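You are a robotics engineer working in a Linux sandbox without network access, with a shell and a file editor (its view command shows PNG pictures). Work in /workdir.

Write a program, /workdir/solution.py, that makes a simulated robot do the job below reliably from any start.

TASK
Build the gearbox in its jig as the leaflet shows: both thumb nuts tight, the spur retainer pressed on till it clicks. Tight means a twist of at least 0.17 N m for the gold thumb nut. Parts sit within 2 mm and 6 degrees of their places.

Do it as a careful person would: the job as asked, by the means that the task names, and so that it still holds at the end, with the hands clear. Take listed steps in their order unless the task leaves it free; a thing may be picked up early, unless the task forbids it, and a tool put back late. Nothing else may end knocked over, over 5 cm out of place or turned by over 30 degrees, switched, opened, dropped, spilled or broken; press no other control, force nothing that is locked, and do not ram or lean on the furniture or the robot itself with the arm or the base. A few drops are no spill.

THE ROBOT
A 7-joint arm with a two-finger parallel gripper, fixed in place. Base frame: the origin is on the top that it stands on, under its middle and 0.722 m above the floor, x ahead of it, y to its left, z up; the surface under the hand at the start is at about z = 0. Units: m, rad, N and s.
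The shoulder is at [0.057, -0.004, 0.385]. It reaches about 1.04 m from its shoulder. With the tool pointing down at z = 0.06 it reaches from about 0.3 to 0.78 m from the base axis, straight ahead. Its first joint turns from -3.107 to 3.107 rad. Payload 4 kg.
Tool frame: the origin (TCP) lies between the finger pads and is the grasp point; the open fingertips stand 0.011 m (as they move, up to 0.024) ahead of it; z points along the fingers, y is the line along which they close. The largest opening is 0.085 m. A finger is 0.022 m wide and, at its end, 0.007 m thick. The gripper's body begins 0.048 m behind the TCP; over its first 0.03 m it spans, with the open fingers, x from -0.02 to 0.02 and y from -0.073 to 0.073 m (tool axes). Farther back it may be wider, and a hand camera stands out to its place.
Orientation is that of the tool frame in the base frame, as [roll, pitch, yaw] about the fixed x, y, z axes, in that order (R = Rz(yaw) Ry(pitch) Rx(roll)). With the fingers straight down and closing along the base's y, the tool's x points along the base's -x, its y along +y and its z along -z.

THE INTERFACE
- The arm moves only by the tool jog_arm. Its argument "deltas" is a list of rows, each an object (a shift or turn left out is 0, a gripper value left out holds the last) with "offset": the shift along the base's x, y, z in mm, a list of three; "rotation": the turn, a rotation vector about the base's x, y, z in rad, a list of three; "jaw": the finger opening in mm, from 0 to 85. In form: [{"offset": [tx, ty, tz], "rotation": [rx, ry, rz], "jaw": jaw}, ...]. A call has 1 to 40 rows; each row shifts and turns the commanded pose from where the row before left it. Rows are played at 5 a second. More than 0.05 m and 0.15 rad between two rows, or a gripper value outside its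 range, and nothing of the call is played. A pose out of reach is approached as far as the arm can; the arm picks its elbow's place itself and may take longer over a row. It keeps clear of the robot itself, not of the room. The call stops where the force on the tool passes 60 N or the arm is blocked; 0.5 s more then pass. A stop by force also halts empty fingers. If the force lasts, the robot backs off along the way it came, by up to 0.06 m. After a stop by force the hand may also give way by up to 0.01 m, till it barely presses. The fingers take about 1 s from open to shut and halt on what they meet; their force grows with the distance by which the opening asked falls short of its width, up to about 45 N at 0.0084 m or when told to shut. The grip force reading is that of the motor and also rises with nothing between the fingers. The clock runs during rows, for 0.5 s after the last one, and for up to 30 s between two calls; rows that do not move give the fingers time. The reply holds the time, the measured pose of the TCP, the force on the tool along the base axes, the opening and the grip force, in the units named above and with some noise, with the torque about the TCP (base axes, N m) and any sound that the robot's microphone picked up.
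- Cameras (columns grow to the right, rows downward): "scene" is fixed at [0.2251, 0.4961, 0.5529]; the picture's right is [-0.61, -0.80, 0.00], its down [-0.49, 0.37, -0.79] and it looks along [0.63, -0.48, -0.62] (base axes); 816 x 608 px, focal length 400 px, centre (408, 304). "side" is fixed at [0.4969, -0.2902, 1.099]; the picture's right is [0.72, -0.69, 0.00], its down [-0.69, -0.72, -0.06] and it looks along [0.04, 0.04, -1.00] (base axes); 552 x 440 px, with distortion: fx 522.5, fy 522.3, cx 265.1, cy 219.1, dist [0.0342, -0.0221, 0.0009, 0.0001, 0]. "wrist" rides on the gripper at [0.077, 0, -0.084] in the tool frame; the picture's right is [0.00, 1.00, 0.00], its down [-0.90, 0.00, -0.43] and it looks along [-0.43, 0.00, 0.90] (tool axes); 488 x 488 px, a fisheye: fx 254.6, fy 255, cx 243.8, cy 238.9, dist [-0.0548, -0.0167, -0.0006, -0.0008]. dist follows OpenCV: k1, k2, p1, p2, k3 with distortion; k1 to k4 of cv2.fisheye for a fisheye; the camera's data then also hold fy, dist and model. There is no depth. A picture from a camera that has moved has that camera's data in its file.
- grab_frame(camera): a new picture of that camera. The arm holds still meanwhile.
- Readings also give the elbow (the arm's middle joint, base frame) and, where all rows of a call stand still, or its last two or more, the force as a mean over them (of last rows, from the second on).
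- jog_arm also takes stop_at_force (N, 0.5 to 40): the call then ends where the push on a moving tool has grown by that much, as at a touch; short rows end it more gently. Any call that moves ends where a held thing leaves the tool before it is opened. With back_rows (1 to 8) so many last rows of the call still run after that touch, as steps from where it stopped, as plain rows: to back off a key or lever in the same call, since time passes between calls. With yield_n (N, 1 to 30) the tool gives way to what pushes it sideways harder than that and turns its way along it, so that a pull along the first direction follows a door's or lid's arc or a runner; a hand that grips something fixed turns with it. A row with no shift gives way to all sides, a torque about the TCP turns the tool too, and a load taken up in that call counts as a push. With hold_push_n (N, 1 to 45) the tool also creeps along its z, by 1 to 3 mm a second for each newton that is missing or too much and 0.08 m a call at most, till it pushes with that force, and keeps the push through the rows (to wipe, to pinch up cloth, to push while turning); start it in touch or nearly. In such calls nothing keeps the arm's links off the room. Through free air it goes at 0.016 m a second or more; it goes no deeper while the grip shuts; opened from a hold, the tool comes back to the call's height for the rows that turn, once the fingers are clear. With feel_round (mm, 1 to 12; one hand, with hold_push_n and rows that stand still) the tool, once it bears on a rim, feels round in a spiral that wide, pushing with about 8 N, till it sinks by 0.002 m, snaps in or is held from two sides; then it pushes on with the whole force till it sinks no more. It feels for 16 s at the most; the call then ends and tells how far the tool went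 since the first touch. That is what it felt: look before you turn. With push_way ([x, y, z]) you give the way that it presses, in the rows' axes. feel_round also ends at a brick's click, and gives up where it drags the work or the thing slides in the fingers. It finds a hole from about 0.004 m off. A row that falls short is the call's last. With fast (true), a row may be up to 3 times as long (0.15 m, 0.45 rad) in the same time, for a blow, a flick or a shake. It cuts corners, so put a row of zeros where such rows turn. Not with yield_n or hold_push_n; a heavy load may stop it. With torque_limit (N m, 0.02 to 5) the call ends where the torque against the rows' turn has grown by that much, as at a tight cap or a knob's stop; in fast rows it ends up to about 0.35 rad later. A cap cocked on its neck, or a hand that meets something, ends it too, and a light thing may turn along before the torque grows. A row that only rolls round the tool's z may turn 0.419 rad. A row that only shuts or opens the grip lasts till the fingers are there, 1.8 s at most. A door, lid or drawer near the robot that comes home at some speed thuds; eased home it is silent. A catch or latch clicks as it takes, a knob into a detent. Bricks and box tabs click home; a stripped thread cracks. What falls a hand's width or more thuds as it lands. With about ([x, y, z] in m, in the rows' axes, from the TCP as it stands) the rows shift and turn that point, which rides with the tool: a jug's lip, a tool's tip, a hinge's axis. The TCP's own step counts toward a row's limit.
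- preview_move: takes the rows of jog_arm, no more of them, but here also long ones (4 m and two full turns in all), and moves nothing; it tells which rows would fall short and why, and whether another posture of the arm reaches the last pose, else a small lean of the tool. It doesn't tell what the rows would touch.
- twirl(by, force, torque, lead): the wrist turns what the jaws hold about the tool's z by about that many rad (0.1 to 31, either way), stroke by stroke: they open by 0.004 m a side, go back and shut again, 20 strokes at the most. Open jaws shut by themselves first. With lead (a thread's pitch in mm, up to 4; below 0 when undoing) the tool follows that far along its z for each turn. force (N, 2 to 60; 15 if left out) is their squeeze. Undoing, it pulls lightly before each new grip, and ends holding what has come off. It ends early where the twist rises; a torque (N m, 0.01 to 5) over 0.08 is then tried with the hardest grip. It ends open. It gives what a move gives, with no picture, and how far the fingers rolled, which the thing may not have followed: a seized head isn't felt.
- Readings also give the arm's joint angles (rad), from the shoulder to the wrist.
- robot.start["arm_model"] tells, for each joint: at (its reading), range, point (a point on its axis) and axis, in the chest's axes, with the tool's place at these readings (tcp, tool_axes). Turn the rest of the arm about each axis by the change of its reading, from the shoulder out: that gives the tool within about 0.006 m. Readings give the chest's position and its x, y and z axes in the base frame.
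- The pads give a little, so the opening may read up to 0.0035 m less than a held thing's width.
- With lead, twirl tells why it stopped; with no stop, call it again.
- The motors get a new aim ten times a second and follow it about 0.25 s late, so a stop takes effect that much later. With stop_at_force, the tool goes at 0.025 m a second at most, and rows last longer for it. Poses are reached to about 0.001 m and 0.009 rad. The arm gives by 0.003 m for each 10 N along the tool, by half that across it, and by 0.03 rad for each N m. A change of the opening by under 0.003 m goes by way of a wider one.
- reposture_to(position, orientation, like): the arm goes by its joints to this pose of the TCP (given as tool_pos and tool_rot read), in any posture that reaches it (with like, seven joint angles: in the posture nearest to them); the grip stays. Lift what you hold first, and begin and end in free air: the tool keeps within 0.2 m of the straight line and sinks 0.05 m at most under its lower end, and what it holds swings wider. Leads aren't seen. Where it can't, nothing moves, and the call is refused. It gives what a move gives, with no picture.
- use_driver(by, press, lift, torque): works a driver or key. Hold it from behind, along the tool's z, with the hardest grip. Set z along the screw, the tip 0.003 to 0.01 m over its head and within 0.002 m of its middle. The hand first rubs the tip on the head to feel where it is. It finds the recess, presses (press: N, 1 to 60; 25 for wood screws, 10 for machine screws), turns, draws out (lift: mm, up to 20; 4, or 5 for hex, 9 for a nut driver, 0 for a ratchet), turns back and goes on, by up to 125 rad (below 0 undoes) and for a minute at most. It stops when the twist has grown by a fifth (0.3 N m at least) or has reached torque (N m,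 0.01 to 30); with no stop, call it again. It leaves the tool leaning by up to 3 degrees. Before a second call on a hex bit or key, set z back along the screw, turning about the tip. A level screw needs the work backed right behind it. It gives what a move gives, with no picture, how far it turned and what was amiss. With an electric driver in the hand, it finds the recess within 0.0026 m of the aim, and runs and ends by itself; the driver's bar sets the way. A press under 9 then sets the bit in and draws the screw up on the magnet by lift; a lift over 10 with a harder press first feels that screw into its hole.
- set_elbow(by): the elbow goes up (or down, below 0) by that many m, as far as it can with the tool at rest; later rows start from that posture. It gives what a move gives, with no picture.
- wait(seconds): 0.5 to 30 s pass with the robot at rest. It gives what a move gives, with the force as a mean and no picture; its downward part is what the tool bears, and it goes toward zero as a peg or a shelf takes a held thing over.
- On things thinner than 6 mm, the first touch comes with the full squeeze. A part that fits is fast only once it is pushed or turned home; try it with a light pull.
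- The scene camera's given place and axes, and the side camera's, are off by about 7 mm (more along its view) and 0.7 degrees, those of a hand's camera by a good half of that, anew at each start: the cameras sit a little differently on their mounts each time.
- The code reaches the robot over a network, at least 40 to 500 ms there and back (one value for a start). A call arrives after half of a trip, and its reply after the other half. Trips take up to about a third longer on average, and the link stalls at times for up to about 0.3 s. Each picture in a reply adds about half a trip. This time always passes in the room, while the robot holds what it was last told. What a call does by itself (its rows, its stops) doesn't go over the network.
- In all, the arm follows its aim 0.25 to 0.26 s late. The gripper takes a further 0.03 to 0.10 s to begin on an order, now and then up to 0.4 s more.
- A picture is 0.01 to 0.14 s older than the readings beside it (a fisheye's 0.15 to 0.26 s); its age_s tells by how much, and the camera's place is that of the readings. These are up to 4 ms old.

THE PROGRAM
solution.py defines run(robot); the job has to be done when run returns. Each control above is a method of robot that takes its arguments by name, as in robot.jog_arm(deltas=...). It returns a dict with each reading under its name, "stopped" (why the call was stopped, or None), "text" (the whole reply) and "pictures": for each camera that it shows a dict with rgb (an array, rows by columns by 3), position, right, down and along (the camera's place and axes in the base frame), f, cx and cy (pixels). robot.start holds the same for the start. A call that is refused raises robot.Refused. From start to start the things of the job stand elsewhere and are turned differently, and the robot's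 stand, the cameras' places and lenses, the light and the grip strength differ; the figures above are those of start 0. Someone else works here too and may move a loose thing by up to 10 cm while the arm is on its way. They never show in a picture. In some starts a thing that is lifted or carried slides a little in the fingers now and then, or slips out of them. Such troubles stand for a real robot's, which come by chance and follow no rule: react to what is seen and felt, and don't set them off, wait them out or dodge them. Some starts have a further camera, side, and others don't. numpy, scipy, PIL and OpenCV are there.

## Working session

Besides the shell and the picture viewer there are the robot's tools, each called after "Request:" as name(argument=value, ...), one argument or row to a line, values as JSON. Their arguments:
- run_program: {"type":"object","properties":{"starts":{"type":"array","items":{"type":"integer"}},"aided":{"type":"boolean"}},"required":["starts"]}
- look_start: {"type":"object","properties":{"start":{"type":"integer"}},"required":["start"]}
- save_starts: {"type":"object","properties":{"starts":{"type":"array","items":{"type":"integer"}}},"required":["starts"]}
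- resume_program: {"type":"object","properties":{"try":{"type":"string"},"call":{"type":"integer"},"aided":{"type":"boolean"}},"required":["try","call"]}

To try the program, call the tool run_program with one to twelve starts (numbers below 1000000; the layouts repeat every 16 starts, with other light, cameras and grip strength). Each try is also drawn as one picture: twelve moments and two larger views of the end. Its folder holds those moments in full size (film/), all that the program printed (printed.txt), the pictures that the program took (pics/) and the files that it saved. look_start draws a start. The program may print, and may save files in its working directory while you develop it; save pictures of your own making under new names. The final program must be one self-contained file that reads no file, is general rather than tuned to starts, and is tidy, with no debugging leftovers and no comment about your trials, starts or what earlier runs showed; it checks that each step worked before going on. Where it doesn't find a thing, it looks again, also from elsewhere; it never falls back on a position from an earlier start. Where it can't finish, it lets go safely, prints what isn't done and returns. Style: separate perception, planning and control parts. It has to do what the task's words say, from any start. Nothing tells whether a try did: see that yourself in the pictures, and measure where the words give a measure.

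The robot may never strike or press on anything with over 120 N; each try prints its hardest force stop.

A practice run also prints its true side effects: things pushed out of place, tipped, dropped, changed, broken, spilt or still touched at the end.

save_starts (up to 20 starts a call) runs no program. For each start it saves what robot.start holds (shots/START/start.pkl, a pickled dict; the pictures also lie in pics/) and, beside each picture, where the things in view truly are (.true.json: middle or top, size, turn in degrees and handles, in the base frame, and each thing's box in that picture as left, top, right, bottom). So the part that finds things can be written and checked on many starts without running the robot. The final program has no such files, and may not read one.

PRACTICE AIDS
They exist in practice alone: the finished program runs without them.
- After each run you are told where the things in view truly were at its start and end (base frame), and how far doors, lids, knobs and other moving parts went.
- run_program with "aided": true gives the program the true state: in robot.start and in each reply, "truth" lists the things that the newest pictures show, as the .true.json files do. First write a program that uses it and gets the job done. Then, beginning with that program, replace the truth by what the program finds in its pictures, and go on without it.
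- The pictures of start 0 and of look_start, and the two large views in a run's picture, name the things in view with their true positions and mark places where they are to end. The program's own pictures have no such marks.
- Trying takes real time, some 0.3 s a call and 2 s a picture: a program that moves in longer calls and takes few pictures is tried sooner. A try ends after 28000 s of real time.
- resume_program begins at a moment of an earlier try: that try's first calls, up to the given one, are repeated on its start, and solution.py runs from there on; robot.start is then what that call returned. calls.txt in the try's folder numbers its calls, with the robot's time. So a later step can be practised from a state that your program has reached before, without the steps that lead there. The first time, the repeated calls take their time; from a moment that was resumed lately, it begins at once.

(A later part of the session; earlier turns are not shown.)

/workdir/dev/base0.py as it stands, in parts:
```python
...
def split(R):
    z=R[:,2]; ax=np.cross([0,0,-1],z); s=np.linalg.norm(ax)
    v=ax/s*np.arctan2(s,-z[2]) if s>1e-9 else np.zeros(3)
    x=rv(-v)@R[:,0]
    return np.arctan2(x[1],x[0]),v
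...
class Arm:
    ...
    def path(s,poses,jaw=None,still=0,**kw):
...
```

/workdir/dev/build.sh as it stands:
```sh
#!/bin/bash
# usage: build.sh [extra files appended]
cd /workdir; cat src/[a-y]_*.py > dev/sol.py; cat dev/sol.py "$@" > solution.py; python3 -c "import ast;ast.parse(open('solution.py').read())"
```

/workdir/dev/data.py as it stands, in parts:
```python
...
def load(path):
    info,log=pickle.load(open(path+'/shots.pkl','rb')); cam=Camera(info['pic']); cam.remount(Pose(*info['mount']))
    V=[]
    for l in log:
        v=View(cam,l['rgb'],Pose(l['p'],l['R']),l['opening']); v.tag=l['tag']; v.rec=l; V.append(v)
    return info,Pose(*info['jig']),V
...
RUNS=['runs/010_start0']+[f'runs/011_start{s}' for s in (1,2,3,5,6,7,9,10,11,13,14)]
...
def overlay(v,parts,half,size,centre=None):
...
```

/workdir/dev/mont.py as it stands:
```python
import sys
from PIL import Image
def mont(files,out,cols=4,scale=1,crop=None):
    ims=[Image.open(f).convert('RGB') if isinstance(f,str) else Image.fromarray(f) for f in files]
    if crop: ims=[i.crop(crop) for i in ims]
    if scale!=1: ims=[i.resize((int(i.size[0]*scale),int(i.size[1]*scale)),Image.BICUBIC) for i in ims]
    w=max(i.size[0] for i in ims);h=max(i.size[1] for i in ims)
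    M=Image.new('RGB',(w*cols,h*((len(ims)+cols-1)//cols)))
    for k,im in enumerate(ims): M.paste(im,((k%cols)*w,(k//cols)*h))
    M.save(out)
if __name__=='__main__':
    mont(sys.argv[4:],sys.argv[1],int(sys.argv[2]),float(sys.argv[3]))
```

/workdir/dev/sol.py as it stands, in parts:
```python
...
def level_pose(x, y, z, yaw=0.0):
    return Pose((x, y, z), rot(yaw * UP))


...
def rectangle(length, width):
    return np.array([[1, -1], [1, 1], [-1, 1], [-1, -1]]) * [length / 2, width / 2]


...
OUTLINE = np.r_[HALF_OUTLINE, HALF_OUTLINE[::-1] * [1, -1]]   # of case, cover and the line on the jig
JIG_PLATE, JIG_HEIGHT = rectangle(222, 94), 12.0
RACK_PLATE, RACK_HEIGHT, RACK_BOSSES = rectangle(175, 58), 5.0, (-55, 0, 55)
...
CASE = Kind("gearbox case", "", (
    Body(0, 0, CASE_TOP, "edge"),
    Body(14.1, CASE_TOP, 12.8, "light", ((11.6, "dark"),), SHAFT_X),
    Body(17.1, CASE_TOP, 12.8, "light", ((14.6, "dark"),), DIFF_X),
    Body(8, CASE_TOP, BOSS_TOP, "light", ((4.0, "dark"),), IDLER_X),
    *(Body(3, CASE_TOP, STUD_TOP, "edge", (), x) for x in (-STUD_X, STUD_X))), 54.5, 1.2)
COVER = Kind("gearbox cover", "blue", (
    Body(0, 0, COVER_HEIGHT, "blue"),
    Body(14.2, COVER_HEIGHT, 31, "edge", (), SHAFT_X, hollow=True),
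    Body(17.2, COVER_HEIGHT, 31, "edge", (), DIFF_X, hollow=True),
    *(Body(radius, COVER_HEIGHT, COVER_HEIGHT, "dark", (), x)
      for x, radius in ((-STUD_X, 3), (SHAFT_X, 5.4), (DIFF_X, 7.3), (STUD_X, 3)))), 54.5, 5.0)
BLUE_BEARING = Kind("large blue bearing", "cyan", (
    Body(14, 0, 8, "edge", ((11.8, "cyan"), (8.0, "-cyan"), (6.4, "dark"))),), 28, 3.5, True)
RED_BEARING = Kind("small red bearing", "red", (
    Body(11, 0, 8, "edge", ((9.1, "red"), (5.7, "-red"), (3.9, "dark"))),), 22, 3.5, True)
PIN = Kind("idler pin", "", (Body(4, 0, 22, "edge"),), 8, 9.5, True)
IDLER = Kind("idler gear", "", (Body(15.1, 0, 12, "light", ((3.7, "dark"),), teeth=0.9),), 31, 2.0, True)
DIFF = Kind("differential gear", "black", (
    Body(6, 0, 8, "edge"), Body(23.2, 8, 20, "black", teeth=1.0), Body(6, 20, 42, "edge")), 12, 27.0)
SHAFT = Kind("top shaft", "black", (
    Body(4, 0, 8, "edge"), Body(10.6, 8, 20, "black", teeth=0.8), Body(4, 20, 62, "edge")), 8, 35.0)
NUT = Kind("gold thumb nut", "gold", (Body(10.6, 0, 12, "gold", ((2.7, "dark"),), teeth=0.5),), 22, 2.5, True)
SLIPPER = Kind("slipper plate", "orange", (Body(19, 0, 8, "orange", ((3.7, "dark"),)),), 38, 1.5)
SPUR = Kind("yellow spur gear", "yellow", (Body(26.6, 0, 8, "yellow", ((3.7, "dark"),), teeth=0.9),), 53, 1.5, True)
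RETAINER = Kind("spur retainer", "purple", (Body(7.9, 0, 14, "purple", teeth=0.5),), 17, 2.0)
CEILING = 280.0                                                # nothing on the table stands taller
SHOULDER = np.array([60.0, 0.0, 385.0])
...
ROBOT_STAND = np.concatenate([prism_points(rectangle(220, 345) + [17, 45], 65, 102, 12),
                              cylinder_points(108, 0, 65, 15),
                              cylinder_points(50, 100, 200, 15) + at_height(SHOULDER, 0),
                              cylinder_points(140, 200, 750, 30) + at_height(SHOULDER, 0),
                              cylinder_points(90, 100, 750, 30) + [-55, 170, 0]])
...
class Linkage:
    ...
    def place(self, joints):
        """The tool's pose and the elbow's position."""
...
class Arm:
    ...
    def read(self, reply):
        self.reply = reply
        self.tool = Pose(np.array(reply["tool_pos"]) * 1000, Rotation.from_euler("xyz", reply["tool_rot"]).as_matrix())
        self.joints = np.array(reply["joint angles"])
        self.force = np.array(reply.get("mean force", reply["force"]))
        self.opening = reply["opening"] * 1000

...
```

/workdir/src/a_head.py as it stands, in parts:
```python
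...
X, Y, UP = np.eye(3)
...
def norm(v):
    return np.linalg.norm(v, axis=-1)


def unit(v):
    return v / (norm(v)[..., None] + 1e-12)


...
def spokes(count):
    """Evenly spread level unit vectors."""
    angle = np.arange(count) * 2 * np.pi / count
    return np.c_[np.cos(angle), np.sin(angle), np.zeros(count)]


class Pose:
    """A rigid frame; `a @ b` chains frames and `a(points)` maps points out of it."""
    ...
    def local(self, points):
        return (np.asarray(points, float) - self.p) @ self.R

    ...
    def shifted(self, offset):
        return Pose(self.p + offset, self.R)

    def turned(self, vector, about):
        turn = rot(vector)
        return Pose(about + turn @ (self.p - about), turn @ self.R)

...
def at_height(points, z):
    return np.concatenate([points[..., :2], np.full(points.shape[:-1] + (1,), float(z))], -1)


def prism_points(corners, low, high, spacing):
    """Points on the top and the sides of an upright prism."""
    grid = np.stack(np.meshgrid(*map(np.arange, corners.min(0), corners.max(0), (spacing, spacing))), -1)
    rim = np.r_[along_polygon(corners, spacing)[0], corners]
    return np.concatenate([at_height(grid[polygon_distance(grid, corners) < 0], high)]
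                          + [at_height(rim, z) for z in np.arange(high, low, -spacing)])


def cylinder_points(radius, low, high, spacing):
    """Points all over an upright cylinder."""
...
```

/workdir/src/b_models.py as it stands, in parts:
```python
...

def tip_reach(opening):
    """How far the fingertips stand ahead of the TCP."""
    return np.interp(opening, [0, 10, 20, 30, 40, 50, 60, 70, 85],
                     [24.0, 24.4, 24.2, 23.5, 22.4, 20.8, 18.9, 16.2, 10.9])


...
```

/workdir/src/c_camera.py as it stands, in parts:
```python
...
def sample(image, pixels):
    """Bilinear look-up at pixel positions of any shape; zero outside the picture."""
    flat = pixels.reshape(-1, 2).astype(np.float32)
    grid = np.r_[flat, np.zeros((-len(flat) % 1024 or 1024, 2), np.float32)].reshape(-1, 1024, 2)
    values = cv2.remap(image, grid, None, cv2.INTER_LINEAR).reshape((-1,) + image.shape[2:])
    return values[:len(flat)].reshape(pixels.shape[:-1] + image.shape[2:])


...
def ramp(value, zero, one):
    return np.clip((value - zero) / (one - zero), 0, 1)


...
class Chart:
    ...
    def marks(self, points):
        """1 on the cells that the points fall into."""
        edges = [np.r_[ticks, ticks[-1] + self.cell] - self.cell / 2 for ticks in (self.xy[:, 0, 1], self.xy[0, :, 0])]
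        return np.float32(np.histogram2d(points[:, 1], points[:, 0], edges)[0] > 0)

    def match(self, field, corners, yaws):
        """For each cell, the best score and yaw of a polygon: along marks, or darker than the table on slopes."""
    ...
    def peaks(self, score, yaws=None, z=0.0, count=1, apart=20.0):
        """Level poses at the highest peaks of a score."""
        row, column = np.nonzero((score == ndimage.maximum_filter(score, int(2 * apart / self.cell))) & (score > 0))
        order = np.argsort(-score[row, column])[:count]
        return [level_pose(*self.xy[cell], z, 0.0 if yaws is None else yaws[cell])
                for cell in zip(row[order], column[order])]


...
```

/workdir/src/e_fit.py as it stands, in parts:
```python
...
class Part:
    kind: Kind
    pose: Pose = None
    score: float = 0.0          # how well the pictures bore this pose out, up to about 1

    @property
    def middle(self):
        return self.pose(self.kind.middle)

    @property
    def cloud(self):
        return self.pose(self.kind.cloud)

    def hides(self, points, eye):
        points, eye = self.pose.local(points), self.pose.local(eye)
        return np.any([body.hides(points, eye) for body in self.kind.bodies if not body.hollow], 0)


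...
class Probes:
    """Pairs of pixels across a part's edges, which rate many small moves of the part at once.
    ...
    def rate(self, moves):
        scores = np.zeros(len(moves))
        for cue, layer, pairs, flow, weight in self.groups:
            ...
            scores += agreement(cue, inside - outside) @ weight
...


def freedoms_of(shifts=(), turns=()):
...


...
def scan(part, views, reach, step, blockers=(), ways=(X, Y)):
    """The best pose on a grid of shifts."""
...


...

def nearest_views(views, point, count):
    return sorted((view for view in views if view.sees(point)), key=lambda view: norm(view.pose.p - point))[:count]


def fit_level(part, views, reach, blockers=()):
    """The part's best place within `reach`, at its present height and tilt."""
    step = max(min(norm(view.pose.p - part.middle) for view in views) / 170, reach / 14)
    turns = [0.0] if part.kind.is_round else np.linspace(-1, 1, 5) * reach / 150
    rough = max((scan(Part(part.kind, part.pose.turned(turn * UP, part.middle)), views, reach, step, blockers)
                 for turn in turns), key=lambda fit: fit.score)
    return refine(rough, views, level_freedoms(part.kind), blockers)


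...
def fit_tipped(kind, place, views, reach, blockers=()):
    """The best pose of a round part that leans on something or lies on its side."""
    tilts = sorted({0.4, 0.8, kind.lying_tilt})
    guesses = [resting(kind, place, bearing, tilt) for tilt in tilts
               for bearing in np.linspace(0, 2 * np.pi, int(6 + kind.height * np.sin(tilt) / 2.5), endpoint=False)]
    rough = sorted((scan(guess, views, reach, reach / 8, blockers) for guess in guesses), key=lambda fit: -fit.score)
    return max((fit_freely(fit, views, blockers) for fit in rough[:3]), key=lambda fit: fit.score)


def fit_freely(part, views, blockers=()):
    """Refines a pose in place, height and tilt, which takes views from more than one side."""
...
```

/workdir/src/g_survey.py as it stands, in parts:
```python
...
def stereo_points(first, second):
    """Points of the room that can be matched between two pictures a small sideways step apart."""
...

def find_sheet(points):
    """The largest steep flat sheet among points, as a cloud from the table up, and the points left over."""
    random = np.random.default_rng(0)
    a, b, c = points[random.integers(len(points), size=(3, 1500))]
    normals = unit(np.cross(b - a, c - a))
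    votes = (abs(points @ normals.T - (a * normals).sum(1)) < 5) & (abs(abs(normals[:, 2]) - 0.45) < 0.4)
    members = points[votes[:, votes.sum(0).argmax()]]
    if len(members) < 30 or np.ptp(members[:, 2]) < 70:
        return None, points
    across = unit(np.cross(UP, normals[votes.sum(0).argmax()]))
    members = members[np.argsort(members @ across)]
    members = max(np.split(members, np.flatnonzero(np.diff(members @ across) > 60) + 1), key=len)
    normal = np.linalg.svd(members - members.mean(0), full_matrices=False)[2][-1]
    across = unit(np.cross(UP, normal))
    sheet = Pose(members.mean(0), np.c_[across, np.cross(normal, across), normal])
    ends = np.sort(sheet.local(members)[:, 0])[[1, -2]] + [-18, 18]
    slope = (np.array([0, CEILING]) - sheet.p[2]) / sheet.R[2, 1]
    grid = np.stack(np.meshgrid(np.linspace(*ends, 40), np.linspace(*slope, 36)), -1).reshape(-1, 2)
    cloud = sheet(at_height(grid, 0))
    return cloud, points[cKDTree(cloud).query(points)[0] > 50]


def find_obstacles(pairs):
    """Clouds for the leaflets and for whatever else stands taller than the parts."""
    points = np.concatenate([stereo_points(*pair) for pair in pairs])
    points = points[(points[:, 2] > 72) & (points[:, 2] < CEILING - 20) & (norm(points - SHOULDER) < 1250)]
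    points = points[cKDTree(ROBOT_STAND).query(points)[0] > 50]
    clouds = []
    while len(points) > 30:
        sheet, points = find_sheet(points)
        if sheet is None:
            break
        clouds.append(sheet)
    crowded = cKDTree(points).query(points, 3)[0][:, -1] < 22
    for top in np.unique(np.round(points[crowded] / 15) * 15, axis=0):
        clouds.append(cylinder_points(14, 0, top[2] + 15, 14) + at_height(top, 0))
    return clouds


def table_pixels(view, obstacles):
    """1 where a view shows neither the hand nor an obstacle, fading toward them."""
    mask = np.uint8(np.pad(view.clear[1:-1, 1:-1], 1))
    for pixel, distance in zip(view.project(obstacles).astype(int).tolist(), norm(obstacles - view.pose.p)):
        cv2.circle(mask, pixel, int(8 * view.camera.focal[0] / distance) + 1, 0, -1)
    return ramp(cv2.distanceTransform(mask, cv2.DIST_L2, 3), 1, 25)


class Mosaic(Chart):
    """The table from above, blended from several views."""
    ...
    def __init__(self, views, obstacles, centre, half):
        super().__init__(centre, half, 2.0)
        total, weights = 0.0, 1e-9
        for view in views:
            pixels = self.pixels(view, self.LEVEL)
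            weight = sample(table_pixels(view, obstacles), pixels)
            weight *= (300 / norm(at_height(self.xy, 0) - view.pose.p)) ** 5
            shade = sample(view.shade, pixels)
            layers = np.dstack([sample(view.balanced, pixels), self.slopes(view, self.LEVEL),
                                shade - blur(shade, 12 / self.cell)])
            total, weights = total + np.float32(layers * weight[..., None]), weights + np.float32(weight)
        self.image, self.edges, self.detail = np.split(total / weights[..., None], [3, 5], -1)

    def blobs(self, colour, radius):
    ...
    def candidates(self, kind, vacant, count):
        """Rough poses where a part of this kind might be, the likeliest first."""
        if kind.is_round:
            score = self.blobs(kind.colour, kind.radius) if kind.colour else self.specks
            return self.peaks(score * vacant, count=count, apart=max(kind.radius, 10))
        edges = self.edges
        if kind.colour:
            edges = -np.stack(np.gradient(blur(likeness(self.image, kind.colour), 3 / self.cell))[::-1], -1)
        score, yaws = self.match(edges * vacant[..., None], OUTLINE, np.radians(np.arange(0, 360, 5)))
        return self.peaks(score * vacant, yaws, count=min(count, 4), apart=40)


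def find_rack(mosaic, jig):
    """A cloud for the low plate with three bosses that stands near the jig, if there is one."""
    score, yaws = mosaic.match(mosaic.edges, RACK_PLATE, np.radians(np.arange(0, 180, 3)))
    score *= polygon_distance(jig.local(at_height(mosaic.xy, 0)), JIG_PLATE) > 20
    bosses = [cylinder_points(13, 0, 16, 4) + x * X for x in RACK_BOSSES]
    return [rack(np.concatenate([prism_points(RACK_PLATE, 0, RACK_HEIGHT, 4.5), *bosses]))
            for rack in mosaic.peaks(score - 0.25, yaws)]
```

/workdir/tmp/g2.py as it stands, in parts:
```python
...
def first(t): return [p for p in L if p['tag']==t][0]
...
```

View /workdir/tmp/m.png

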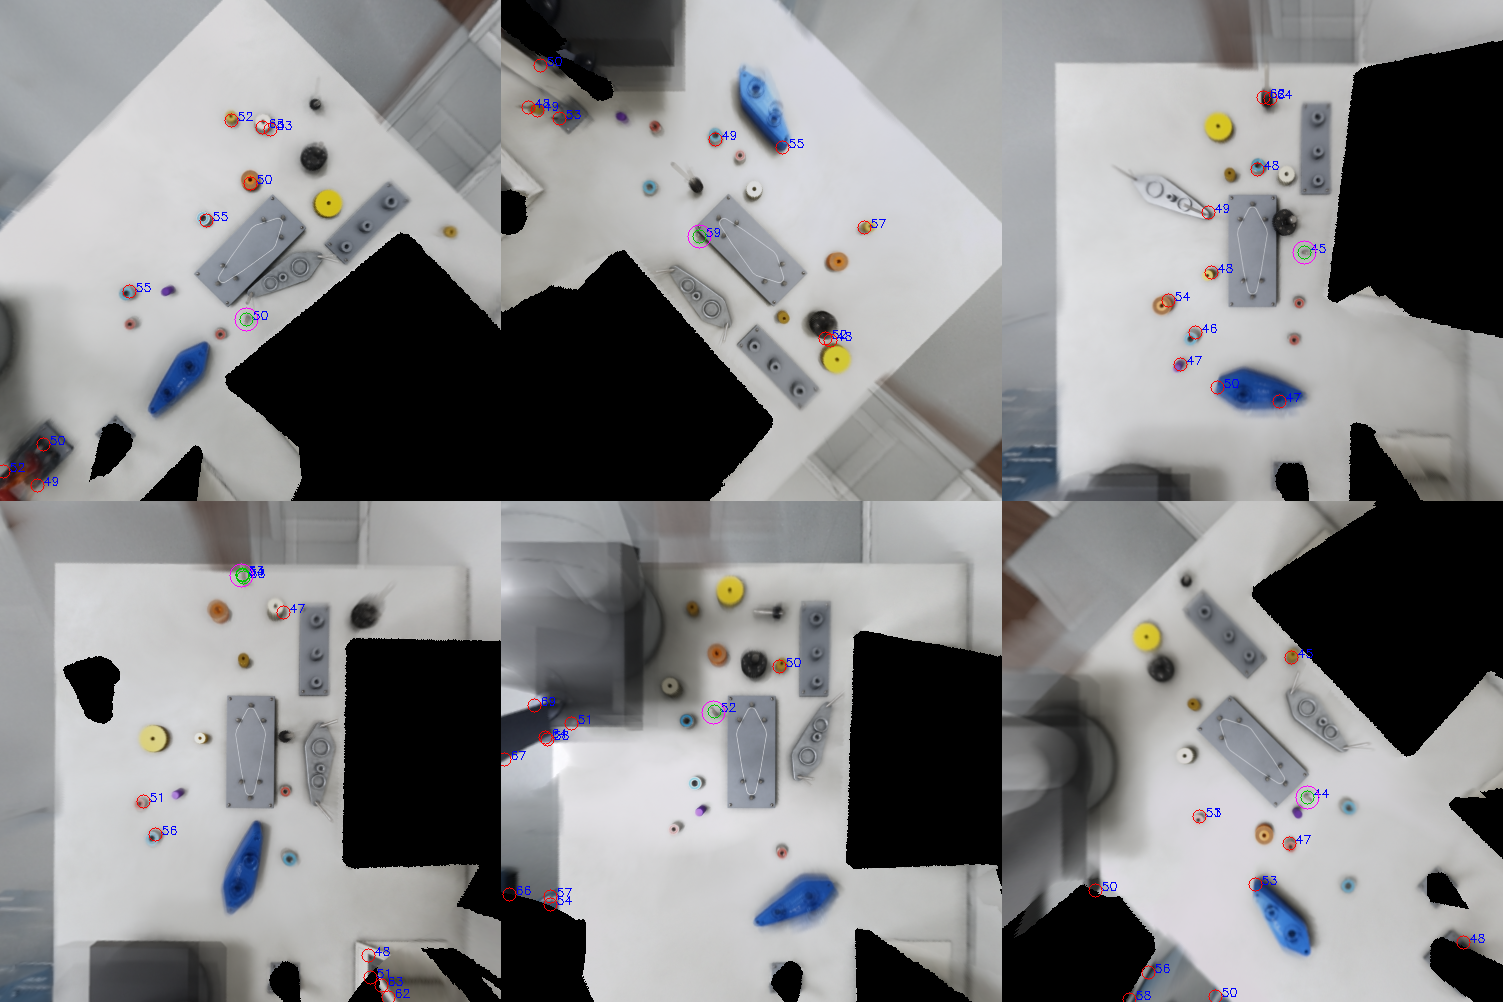

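```bash
cd /workdir && python3 - <<'E'
s=open('src/g_survey.py').read()
a=s.index('def find_sheet'); b=s.index('def table_pixels')
s=s[:a]+'''def find_sheet(points):
    """The largest steep flat sheet among points, as a cloud from the table up, or None."""
    if len(points) < 30:
        return None
    a, b, c = points[np.random.default_rng(0).integers(len(points), size=(3, 1500))]
    normals = unit(np.cross(b - a, c - a))
    votes = (abs(points @ normals.T - (a * normals).sum(1)) < 6) & (abs(abs(normals[:, 2]) - 0.45) < 0.3)
    best = votes.sum(0).argmax()
    members, across = points[votes[:, best]], unit(np.cross(UP, normals[best]))
    members = members[np.argsort(members @ across)]
    members = max(np.split(members, np.flatnonzero(np.diff(members @ across) > 70) + 1), key=len)
    if len(members) < 30 or np.ptp(members[:, 2]) < 70:
        return None
    normal = np.linalg.svd(members - members.mean(0), full_matrices=False)[2][-1]
    across = unit(np.cross(UP, normal))
    sheet = Pose(members.mean(0) + 8 * UP, np.c_[across, np.cross(normal, across), normal])
    ends = np.sort(sheet.local(members)[:, 0])[[1, -2]] + [-20, 20]
    slope = (np.array([0, CEILING]) - sheet.p[2]) / sheet.R[2, 1]
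    grid = np.stack(np.meshgrid(np.linspace(*ends, 40), np.linspace(*slope, 36)), -1).reshape(-1, 2)
    return sheet(at_height(grid, 0))


def find_obstacles(pairs):
    """A cloud on the leaflets and on whatever else stands taller than the parts."""
    def tall(points):
        return points[(points[:, 2] > 72) & (points[:, 2] < CEILING) & (norm(points - SHOULDER) < 1250)
                      & (distances(points, ROBOT_STAND) > 50)]

    groups, clouds = [tall(stereo_points(*pair)) for pair in pairs], []
    while (sheet := find_sheet(joined(groups))) is not None:
        clouds.append(sheet)
        groups = [points[distances(points, sheet) > 50] for points in groups]
    seen_twice = joined(a[distances(a, b) < 20] for a, b in itertools.permutations(groups, 2))
    for top in np.unique(np.round(seen_twice / 12) * 12, axis=0):
        clouds.append(cylinder_points(12, 0, top[2] + 18, 12) + at_height(top, 0))
    return joined(clouds)


'''+s[b:]
s=s.replace("sample(view.balanced, pixels), self.slopes","sample(view.balanced, pixels) - 1, self.slopes").replace("** 5","** 3")
s=s.replace('''        self.image, self.edges, self.detail = np.split(total / weights[..., None], [3, 5], -1)
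''','''        tint, self.edges, self.detail = np.split(total / weights[..., None], [3, 5], -1)
        self.image = tint + 1
''')
s=s.replace('''    return [rack(np.concatenate([prism_points(RACK_PLATE, 0, RACK_HEIGHT, 4.5), *bosses]))
            for rack in mosaic.peaks(score - 0.25, yaws)]
''','''    return joined(rack(joined([prism_points(RACK_PLATE, 0, RACK_HEIGHT, 4.5), *bosses]))
                  for rack in mosaic.peaks(score - 0.25, yaws))
''')
s+='''class Bench:
    """All that is known about the table."""

    def __init__(self, kinds):
        self.jig = None
        self.fixtures = self.obstacles = self.known_table = joined([])
        self.parts = [Part(kind) for kind in kinds]
        self.built = []
        self.shunned = []       # tool poses that did not work out

    def others(self, part=None):
        return [other for other in self.parts if other is not part and other.pose is not None]

    def neighbours(self, part, place):
        return [other for other in self.others(part) if norm(other.middle - place) < other.kind.radius + 70]

    def cloud(self, without=None):
        return joined([self.fixtures, self.obstacles, *(other.cloud for other in self.others(without))])

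    def levels_under(self, part, place):
        """Heights at which the part may have come to rest near a place."""
        cloud = self.cloud(part)
        gaps = norm((cloud - place)[:, :2])
        tops = [cloud[gaps < reach, 2].max(initial=0) for reach in (4, part.kind.radius)]
        return sorted({0, *np.round(tops), *[JIG_HEIGHT] * bool(max(tops) > JIG_HEIGHT)})

    def has_room_for(self, fit, part):
        """Whether a fit of the part keeps out of the other things."""
        core = fit.cloud + 0.25 * (fit.middle - fit.cloud)
        return (np.mean(distances(core, self.cloud(part)) < 3.5) < 0.3
                and all(np.mean(other.hides(core, fit.middle + 1000 * UP)) < 0.5 for other in self.others(part)))

    def sightings(self, part, mosaic, views):
        """Fits of the part at the places of a mosaic that suggest it, the most convincing first."""
        kind = part.kind
        taken = joined([self.obstacles, *(other.cloud for other in self.others(part)
                                          if other not in self.built or not part.disturbed)])
        if not kind.colour and not part.disturbed:
            taken = joined([taken, self.fixtures])
        vacant = cv2.morphologyEx(mosaic.marks(taken), cv2.MORPH_CLOSE, np.ones((5, 5))) == 0
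        found = []
        for pose in mosaic.candidates(kind, vacant, 8 if kind.colour else 40):
            witnesses = nearest_views(views, pose.p, 3)
            if not witnesses:
                continue
            levels = self.levels_under(part, pose.p) if part.disturbed else [0]
            fit = best_of(fit_level(Part(kind, pose.shifted(z * UP)), witnesses, 8 + kind.radius / 8) for z in levels)
            if kind.is_round and 0.15 < fit.score < 0.35 and (kind.colour or part.disturbed):
                fit = best_of([fit, fit_tipped(kind, pose.p, witnesses, 10)])
            if self.has_room_for(fit, part):
                found.append(Part(kind, fit.pose, prominence(fit, witnesses)))
        return sorted((fit for fit in found if fit.score > 0.12), key=lambda fit: -fit.score)


'''
s=s.replace("self.match(edges * vacant[..., None], OUTLINE, np.radians(np.arange(0, 360, 5)))","self.match(edges * ndimage.minimum_filter(vacant, 5)[..., None], OUTLINE,\n                                 np.radians(np.arange(0, 360, 5)))")
open('src/g_survey.py','w').write(s)

s=open('src/a_head.py').read()
s=s.replace('''def prism_points''','''def joined(clouds):
    return np.concatenate([np.zeros((0, 3)), *clouds])


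def distances(points, cloud):
    """From each point to the nearest one of a cloud."""
    return cKDTree(cloud).query(points)[0]


def prism_points''')
open('src/a_head.py','w').write(s)

s=open('src/e_fit.py').read()
s=s.replace('''up to about 1

''','''up to about 1
    disturbed: bool = False     # it fell or was let go, so it may lie anyhow

''')
s=s.replace('''def nearest_views''','''def best_of(fits):
    return max(fits, key=lambda fit: fit.score)


def prominence(part, views):
    """How much better the model fits in its place than beside it."""
    beside = spokes(12)[:, :2] * min(part.kind.radius + 10, 25)
    return part.score - max(Probes(part, views, freedoms_of([X, Y])).rate(beside).mean(), 0)


def nearest_views''')
s=s.replace('''    rough = max((scan(Part(part.kind, part.pose.turned(turn * UP, part.middle)), views, reach, step, blockers)
                 for turn in turns), key=lambda fit: fit.score)''','''    rough = best_of(scan(Part(part.kind, part.pose.turned(turn * UP, part.middle)), views, reach, step, blockers)
                    for turn in turns)''')
s=s.replace('''    return max((fit_freely(fit, views, blockers) for fit in rough[:3]), key=lambda fit: fit.score)''','''    fit = best_of(fit_freely(fit, views, blockers) for fit in rough[:3])
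    return Part(kind, fit.pose, fit.score - 0.05)       # with more freedom, chance alone fits better''')
open('src/e_fit.py','w').write(s)
E
dev/build.sh; cat > tmp/t10.py <<'E'
import sys; sys.path.insert(0,'dev')
from data import *
for r in RUNS:
    info,jig,V=load(r); t0=time.time()
    pairs=[(v,V[i+1]) for i,v in enumerate(V) if v.tag=='survey']; S=[v for v in V if v.tag in('survey','cal')]
    B=Bench((COVER,SPUR,SLIPPER,BLUE_BEARING,BLUE_BEARING,RED_BEARING,RED_BEARING,RETAINER,NUT,NUT,DIFF,SHAFT,CASE,IDLER,PIN))
    B.obstacles=find_obstacles(pairs); M=Mosaic(S,B.obstacles,jig.p,500); B.fixtures=joined([find_rack(M,jig),jig(prism_points(JIG_PLATE,-12,0,4))]); o=[]
    for part in B.parts:
        kind=part.kind; T=[np.array(t['centre'])*1000 for t in info['truth'] if t['name']==kind.name]
        F=B.sightings(part,M,S)
        if F: part.pose=F[0].pose
        o.append(kind.name.split()[-2][:3]+kind.name.split()[-1][:2]+' '+' '.join('%d%s%s'%(f.score*100,'t' if f.pose.tilt>.01 else '','' if min(norm((f.pose(kind.height/2*UP)-c)[:2]) for c in T)<12 else 'x') for f in F[:2]))
    print(r[-2:],'|'.join(o),'%.0fs'%(time.time()-t0))
E
python3 tmp/t10.py
```

```text
t0 geaco 46|spuge 64 13x|slipl 57|blube 48 45|blube 45|redbe 57 45|redbe 45 12x|spure 64|thunu 60 56|thunu 56 21x|difge 45 16tx|topsh 60 18x|geaca 47|idlge 62 40x|idlpi 39 28x 23s
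t1 geaco 50|spuge 60 13x|slipl 56|blube 55 50|blube 50|redbe 42 35|redbe 35|spure 60|thunu 65 59|thunu 59 46x|difge 43 16tx|topsh 56 15tx|geaca 47|idlge 59 32x|idlpi 37 29x 24s
t2 geaco 47|spuge 40 15x|slipl 50 18x|blube 52 49|blube 49|redbe 42 33|redbe 33 12x|spure 51|thunu 64 59|thunu 59|difge 38 20tx|topsh 55 16tx|geaca 44|idlge 60 25x|idlpi 56x 35 20s
t3 geaco 46|spuge 59 15x|slipl 49|blube 56 39|blube 39|redbe 56 50|redbe 50|spure 51|thunu 57 49|thunu 49|difge 34t 21tx|topsh 51 13tx|geaca 30|idlge 57 20x|idlpi 36 18x 22s
t5 geaco 50|spuge 69 13x|slipl 51|blube 41 34|blube 34|redbe 45 28|redbe 28 12x|spure 45|thunu 57 52|thunu 52|difge 40 21x|topsh 35 16x|geaca 47|idlge 62 43x|idlpi 38 28x 20s
t6 geaco 48|spuge 32|slipl 44 15x|blube 53 33|blube 33|redbe 56 34|redbe 34|spure 49|thunu 60 43|thunu 43 21tx|difge 45 23tx|topsh 36 35tx|geaca 39|idlge 55 37x|idlpi 39x 35x 20s
t7 geaco 44|spuge 57 13x|slipl 56|blube 56 40|blube 40|redbe 42 37|redbe 37|spure 44|thunu 67 63|thunu 63|difge 41|topsh 52 16x|geaca 45|idlge 55 13x|idlpi 35 28x 23s
t9 geaco 49 25x|spuge 63|slipl 54 19tx|blube 55 41|blube 41 17x|redbe 47 32|redbe 32 14tx|spure 49|thunu 63 55|thunu 55 13x|difge 37tx 36|topsh 32t 18tx|geaca 45|idlge 66 26x|idlpi 45x 44x 20s
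10 geaco 44|spuge 61 13x|slipl 48 37tx|blube 42 37|blube 37 14x|redbe 42 14x|redbe 14x 12x|spure 46|thunu 54 53|thunu 53 22x|difge 34 29x|topsh 56 26tx|geaca 39|idlge 56 38x|idlpi 36x 34x 15s
11 geaco 38|spuge 61 12x|slipl 40|blube 55 44|blube 44|redbe 32 31|redbe 31 14x|spure 54|thunu 60 54|thunu 54|difge 35t 12tx|topsh 29 14tx|geaca 36|idlge 55 25x|idlpi 20x 20x 21s
13 geaco 45|spuge 67|slipl 49 18tx|blube 52 45|blube 45 16x|redbe 37 36|redbe 36|spure 51|thunu 56 38|thunu 38|difge 25 14tx|topsh 37x 36|geaca 45|idlge 57 56|idlpi 40x 40x 24s
14 geaco 44|spuge 56 14x|slipl 46 16tx|blube 58 48|blube 48|redbe 40 32|redbe 32 12x|spure 45|thunu 44 42|thunu 42|difge 40 25tx|topsh 43 15tx|geaca 44|idlge 61 25x|idlpi 38 29x 31s
```

```bash
cd /workdir && python3 - <<'E'
s=open('src/b_models.py').read()
a=s.index('ROBOT_STAND'); b=s.index('def tip_reach')
s=s[:a]+'''ROBOT_STAND = joined([prism_points(rectangle(220, 345) + [17, 45], 65, 102, 12), cylinder_points(108, 0, 65, 15),
                      cylinder_points(50, 100, 400, 15) + at_height(SHOULDER, 0),
                      cylinder_points(30, 100, 400, 15) + [-55, 170, 0]])
ROBOT_MARGIN = joined([cylinder_points(140, 200, 750, 30) + at_height(SHOULDER, 0),     # where the arm won't go
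                       cylinder_points(90, 100, 750, 30) + [-55, 170, 0]])


'''+s[b:]
open('src/b_models.py','w').write(s)
s=open('src/g_survey.py').read()
s=s.replace("weight = sample(table_pixels(view, obstacles), pixels)","weight = sample(table_pixels(view, joined([obstacles, ROBOT_STAND])), pixels)")
s=s.replace('''                found.append(Part(kind, fit.pose, prominence(fit, witnesses)))''','''                remoteness = ramp(distances(fit.middle, company), 90, 250)
                found.append(Part(kind, fit.pose, prominence(fit, witnesses) - 0.2 * remoteness))''')
s=s.replace('''        found = []
        for pose in mosaic.cand''','''        company, found = joined([self.fixtures, *(other.cloud for other in self.others(part))])[::20], []
        for pose in mosaic.cand''')
open('src/g_survey.py','w').write(s)
s=open('tmp/t10.py').read()
s=s.replace("for r in RUNS:","ims=[]\nfor r in [RUNS[i] for i in (2,5,7,8,9,10)]:")
s+='''    for f in (F+[Part(PIN,level_pose(*T[0][:2],0))]*6)[:5]+[Part(PIN,level_pose(*T[0][:2],0))]:
        for v in (nearest_views(S,f.pose.p,2)*2)[:2]: ims.append(overlay(v,[f],25,128))
    print([(jig.local(f.pose.p)[:2].round().tolist(),round(f.score,2)) for f in F[:5]])
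mont(ims,'tmp/m.png',12)
'''
open('tmp/t10b.py','w').write(s)
E
dev/build.sh; python3 tmp/t10b.py | sed 's/np.float64//g' | cut -c1-400
```

```text
t2 geaco 37|spuge 36 15x|slipl 50 18x|blube 52 36|blube 46|redbe 42 21|redbe 23|spure 49|thunu 64 59|thunu 59|difge 38 20tx|topsh 55|geaca 44|idlge 60 23x|idlpi 36x 35 24s
[([-662.0, 27.0], (0.36)), ([76.0, 106.0], (0.36)), ([72.0, 50.0], (0.26)), ([-72.0, -137.0], (0.25)), ([48.0, -139.0], (0.21))]
t6 geaco 44|spuge 25|slipl 34 15x|blube 53 24|blube 24|redbe 56 34|redbe 34|spure 49|thunu 60 43|thunu 43 21tx|difge 45 17tx|topsh 36 15tx|geaca 39|idlge 55 17x|idlpi 32 32 26s
[([352.0, -18.0], (0.32)), ([347.0, -17.0], (0.32)), ([352.0, -18.0], (0.31)), ([28.0, -86.0], (0.27)), ([277.0, 64.0], (0.24))]
t9 geaco 36|spuge 55|slipl 53 19tx|blube 55 41|blube 41|redbe 47 32|redbe 32 14tx|spure 49|thunu 63 55|thunu 55 23tx|difge 36 17tx|topsh 32t 17x|geaca 45|idlge 66 13x|idlpi 40 24x 19s
[([79.0, -74.0], (0.4)), ([-345.0, -343.0], (0.25)), ([-428.0, 43.0], (0.22)), ([-409.0, -343.0], (0.2)), ([192.0, -49.0], (0.2))]
10 geaco 28|spuge 60 13x|slipl 48 17tx|blube 40 34|blube 34|redbe 42|redbe |spure 46|thunu 54 53|thunu 53|difge 34 16tx|topsh 56|geaca 38|idlge 56 18x|idlpi 34x 33 16s
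[([-19.0, -167.0], (0.34)), ([-143.0, 12.0], (0.33)), ([-19.0, -167.0], (0.32)), ([88.0, -79.0], (0.21)), ([380.0, 229.0], (0.17))]
11 geaco 26|spuge 61|slipl 37|blube 54 44|blube 44|redbe 27 26|redbe 32|spure 54|thunu 60 53|thunu 53|difge 35t 12tx|topsh 29|geaca 35|idlge 55 19x|idlpi 20x 19x 24s
[([160.0, -12.0], (0.21)), ([317.0, 62.0], (0.19)), ([288.0, 40.0], (0.19)), ([-429.0, 95.0], (0.14)), ([380.0, 1.0], (0.12))]
13 geaco 36|spuge 67|slipl 42 13tx|blube 52 45|blube 45|redbe 36 26|redbe 26|spure 51|thunu 56 32|thunu 32|difge 25|topsh 36 17x|geaca 45|idlge 57 56|idlpi 40 20x 22s
[([157.0, 10.0], (0.4)), ([-431.0, -344.0], (0.21)), ([-343.0, -396.0], (0.21)), ([-93.0, 52.0], (0.17)), ([-319.0, -457.0], (0.17))]
```

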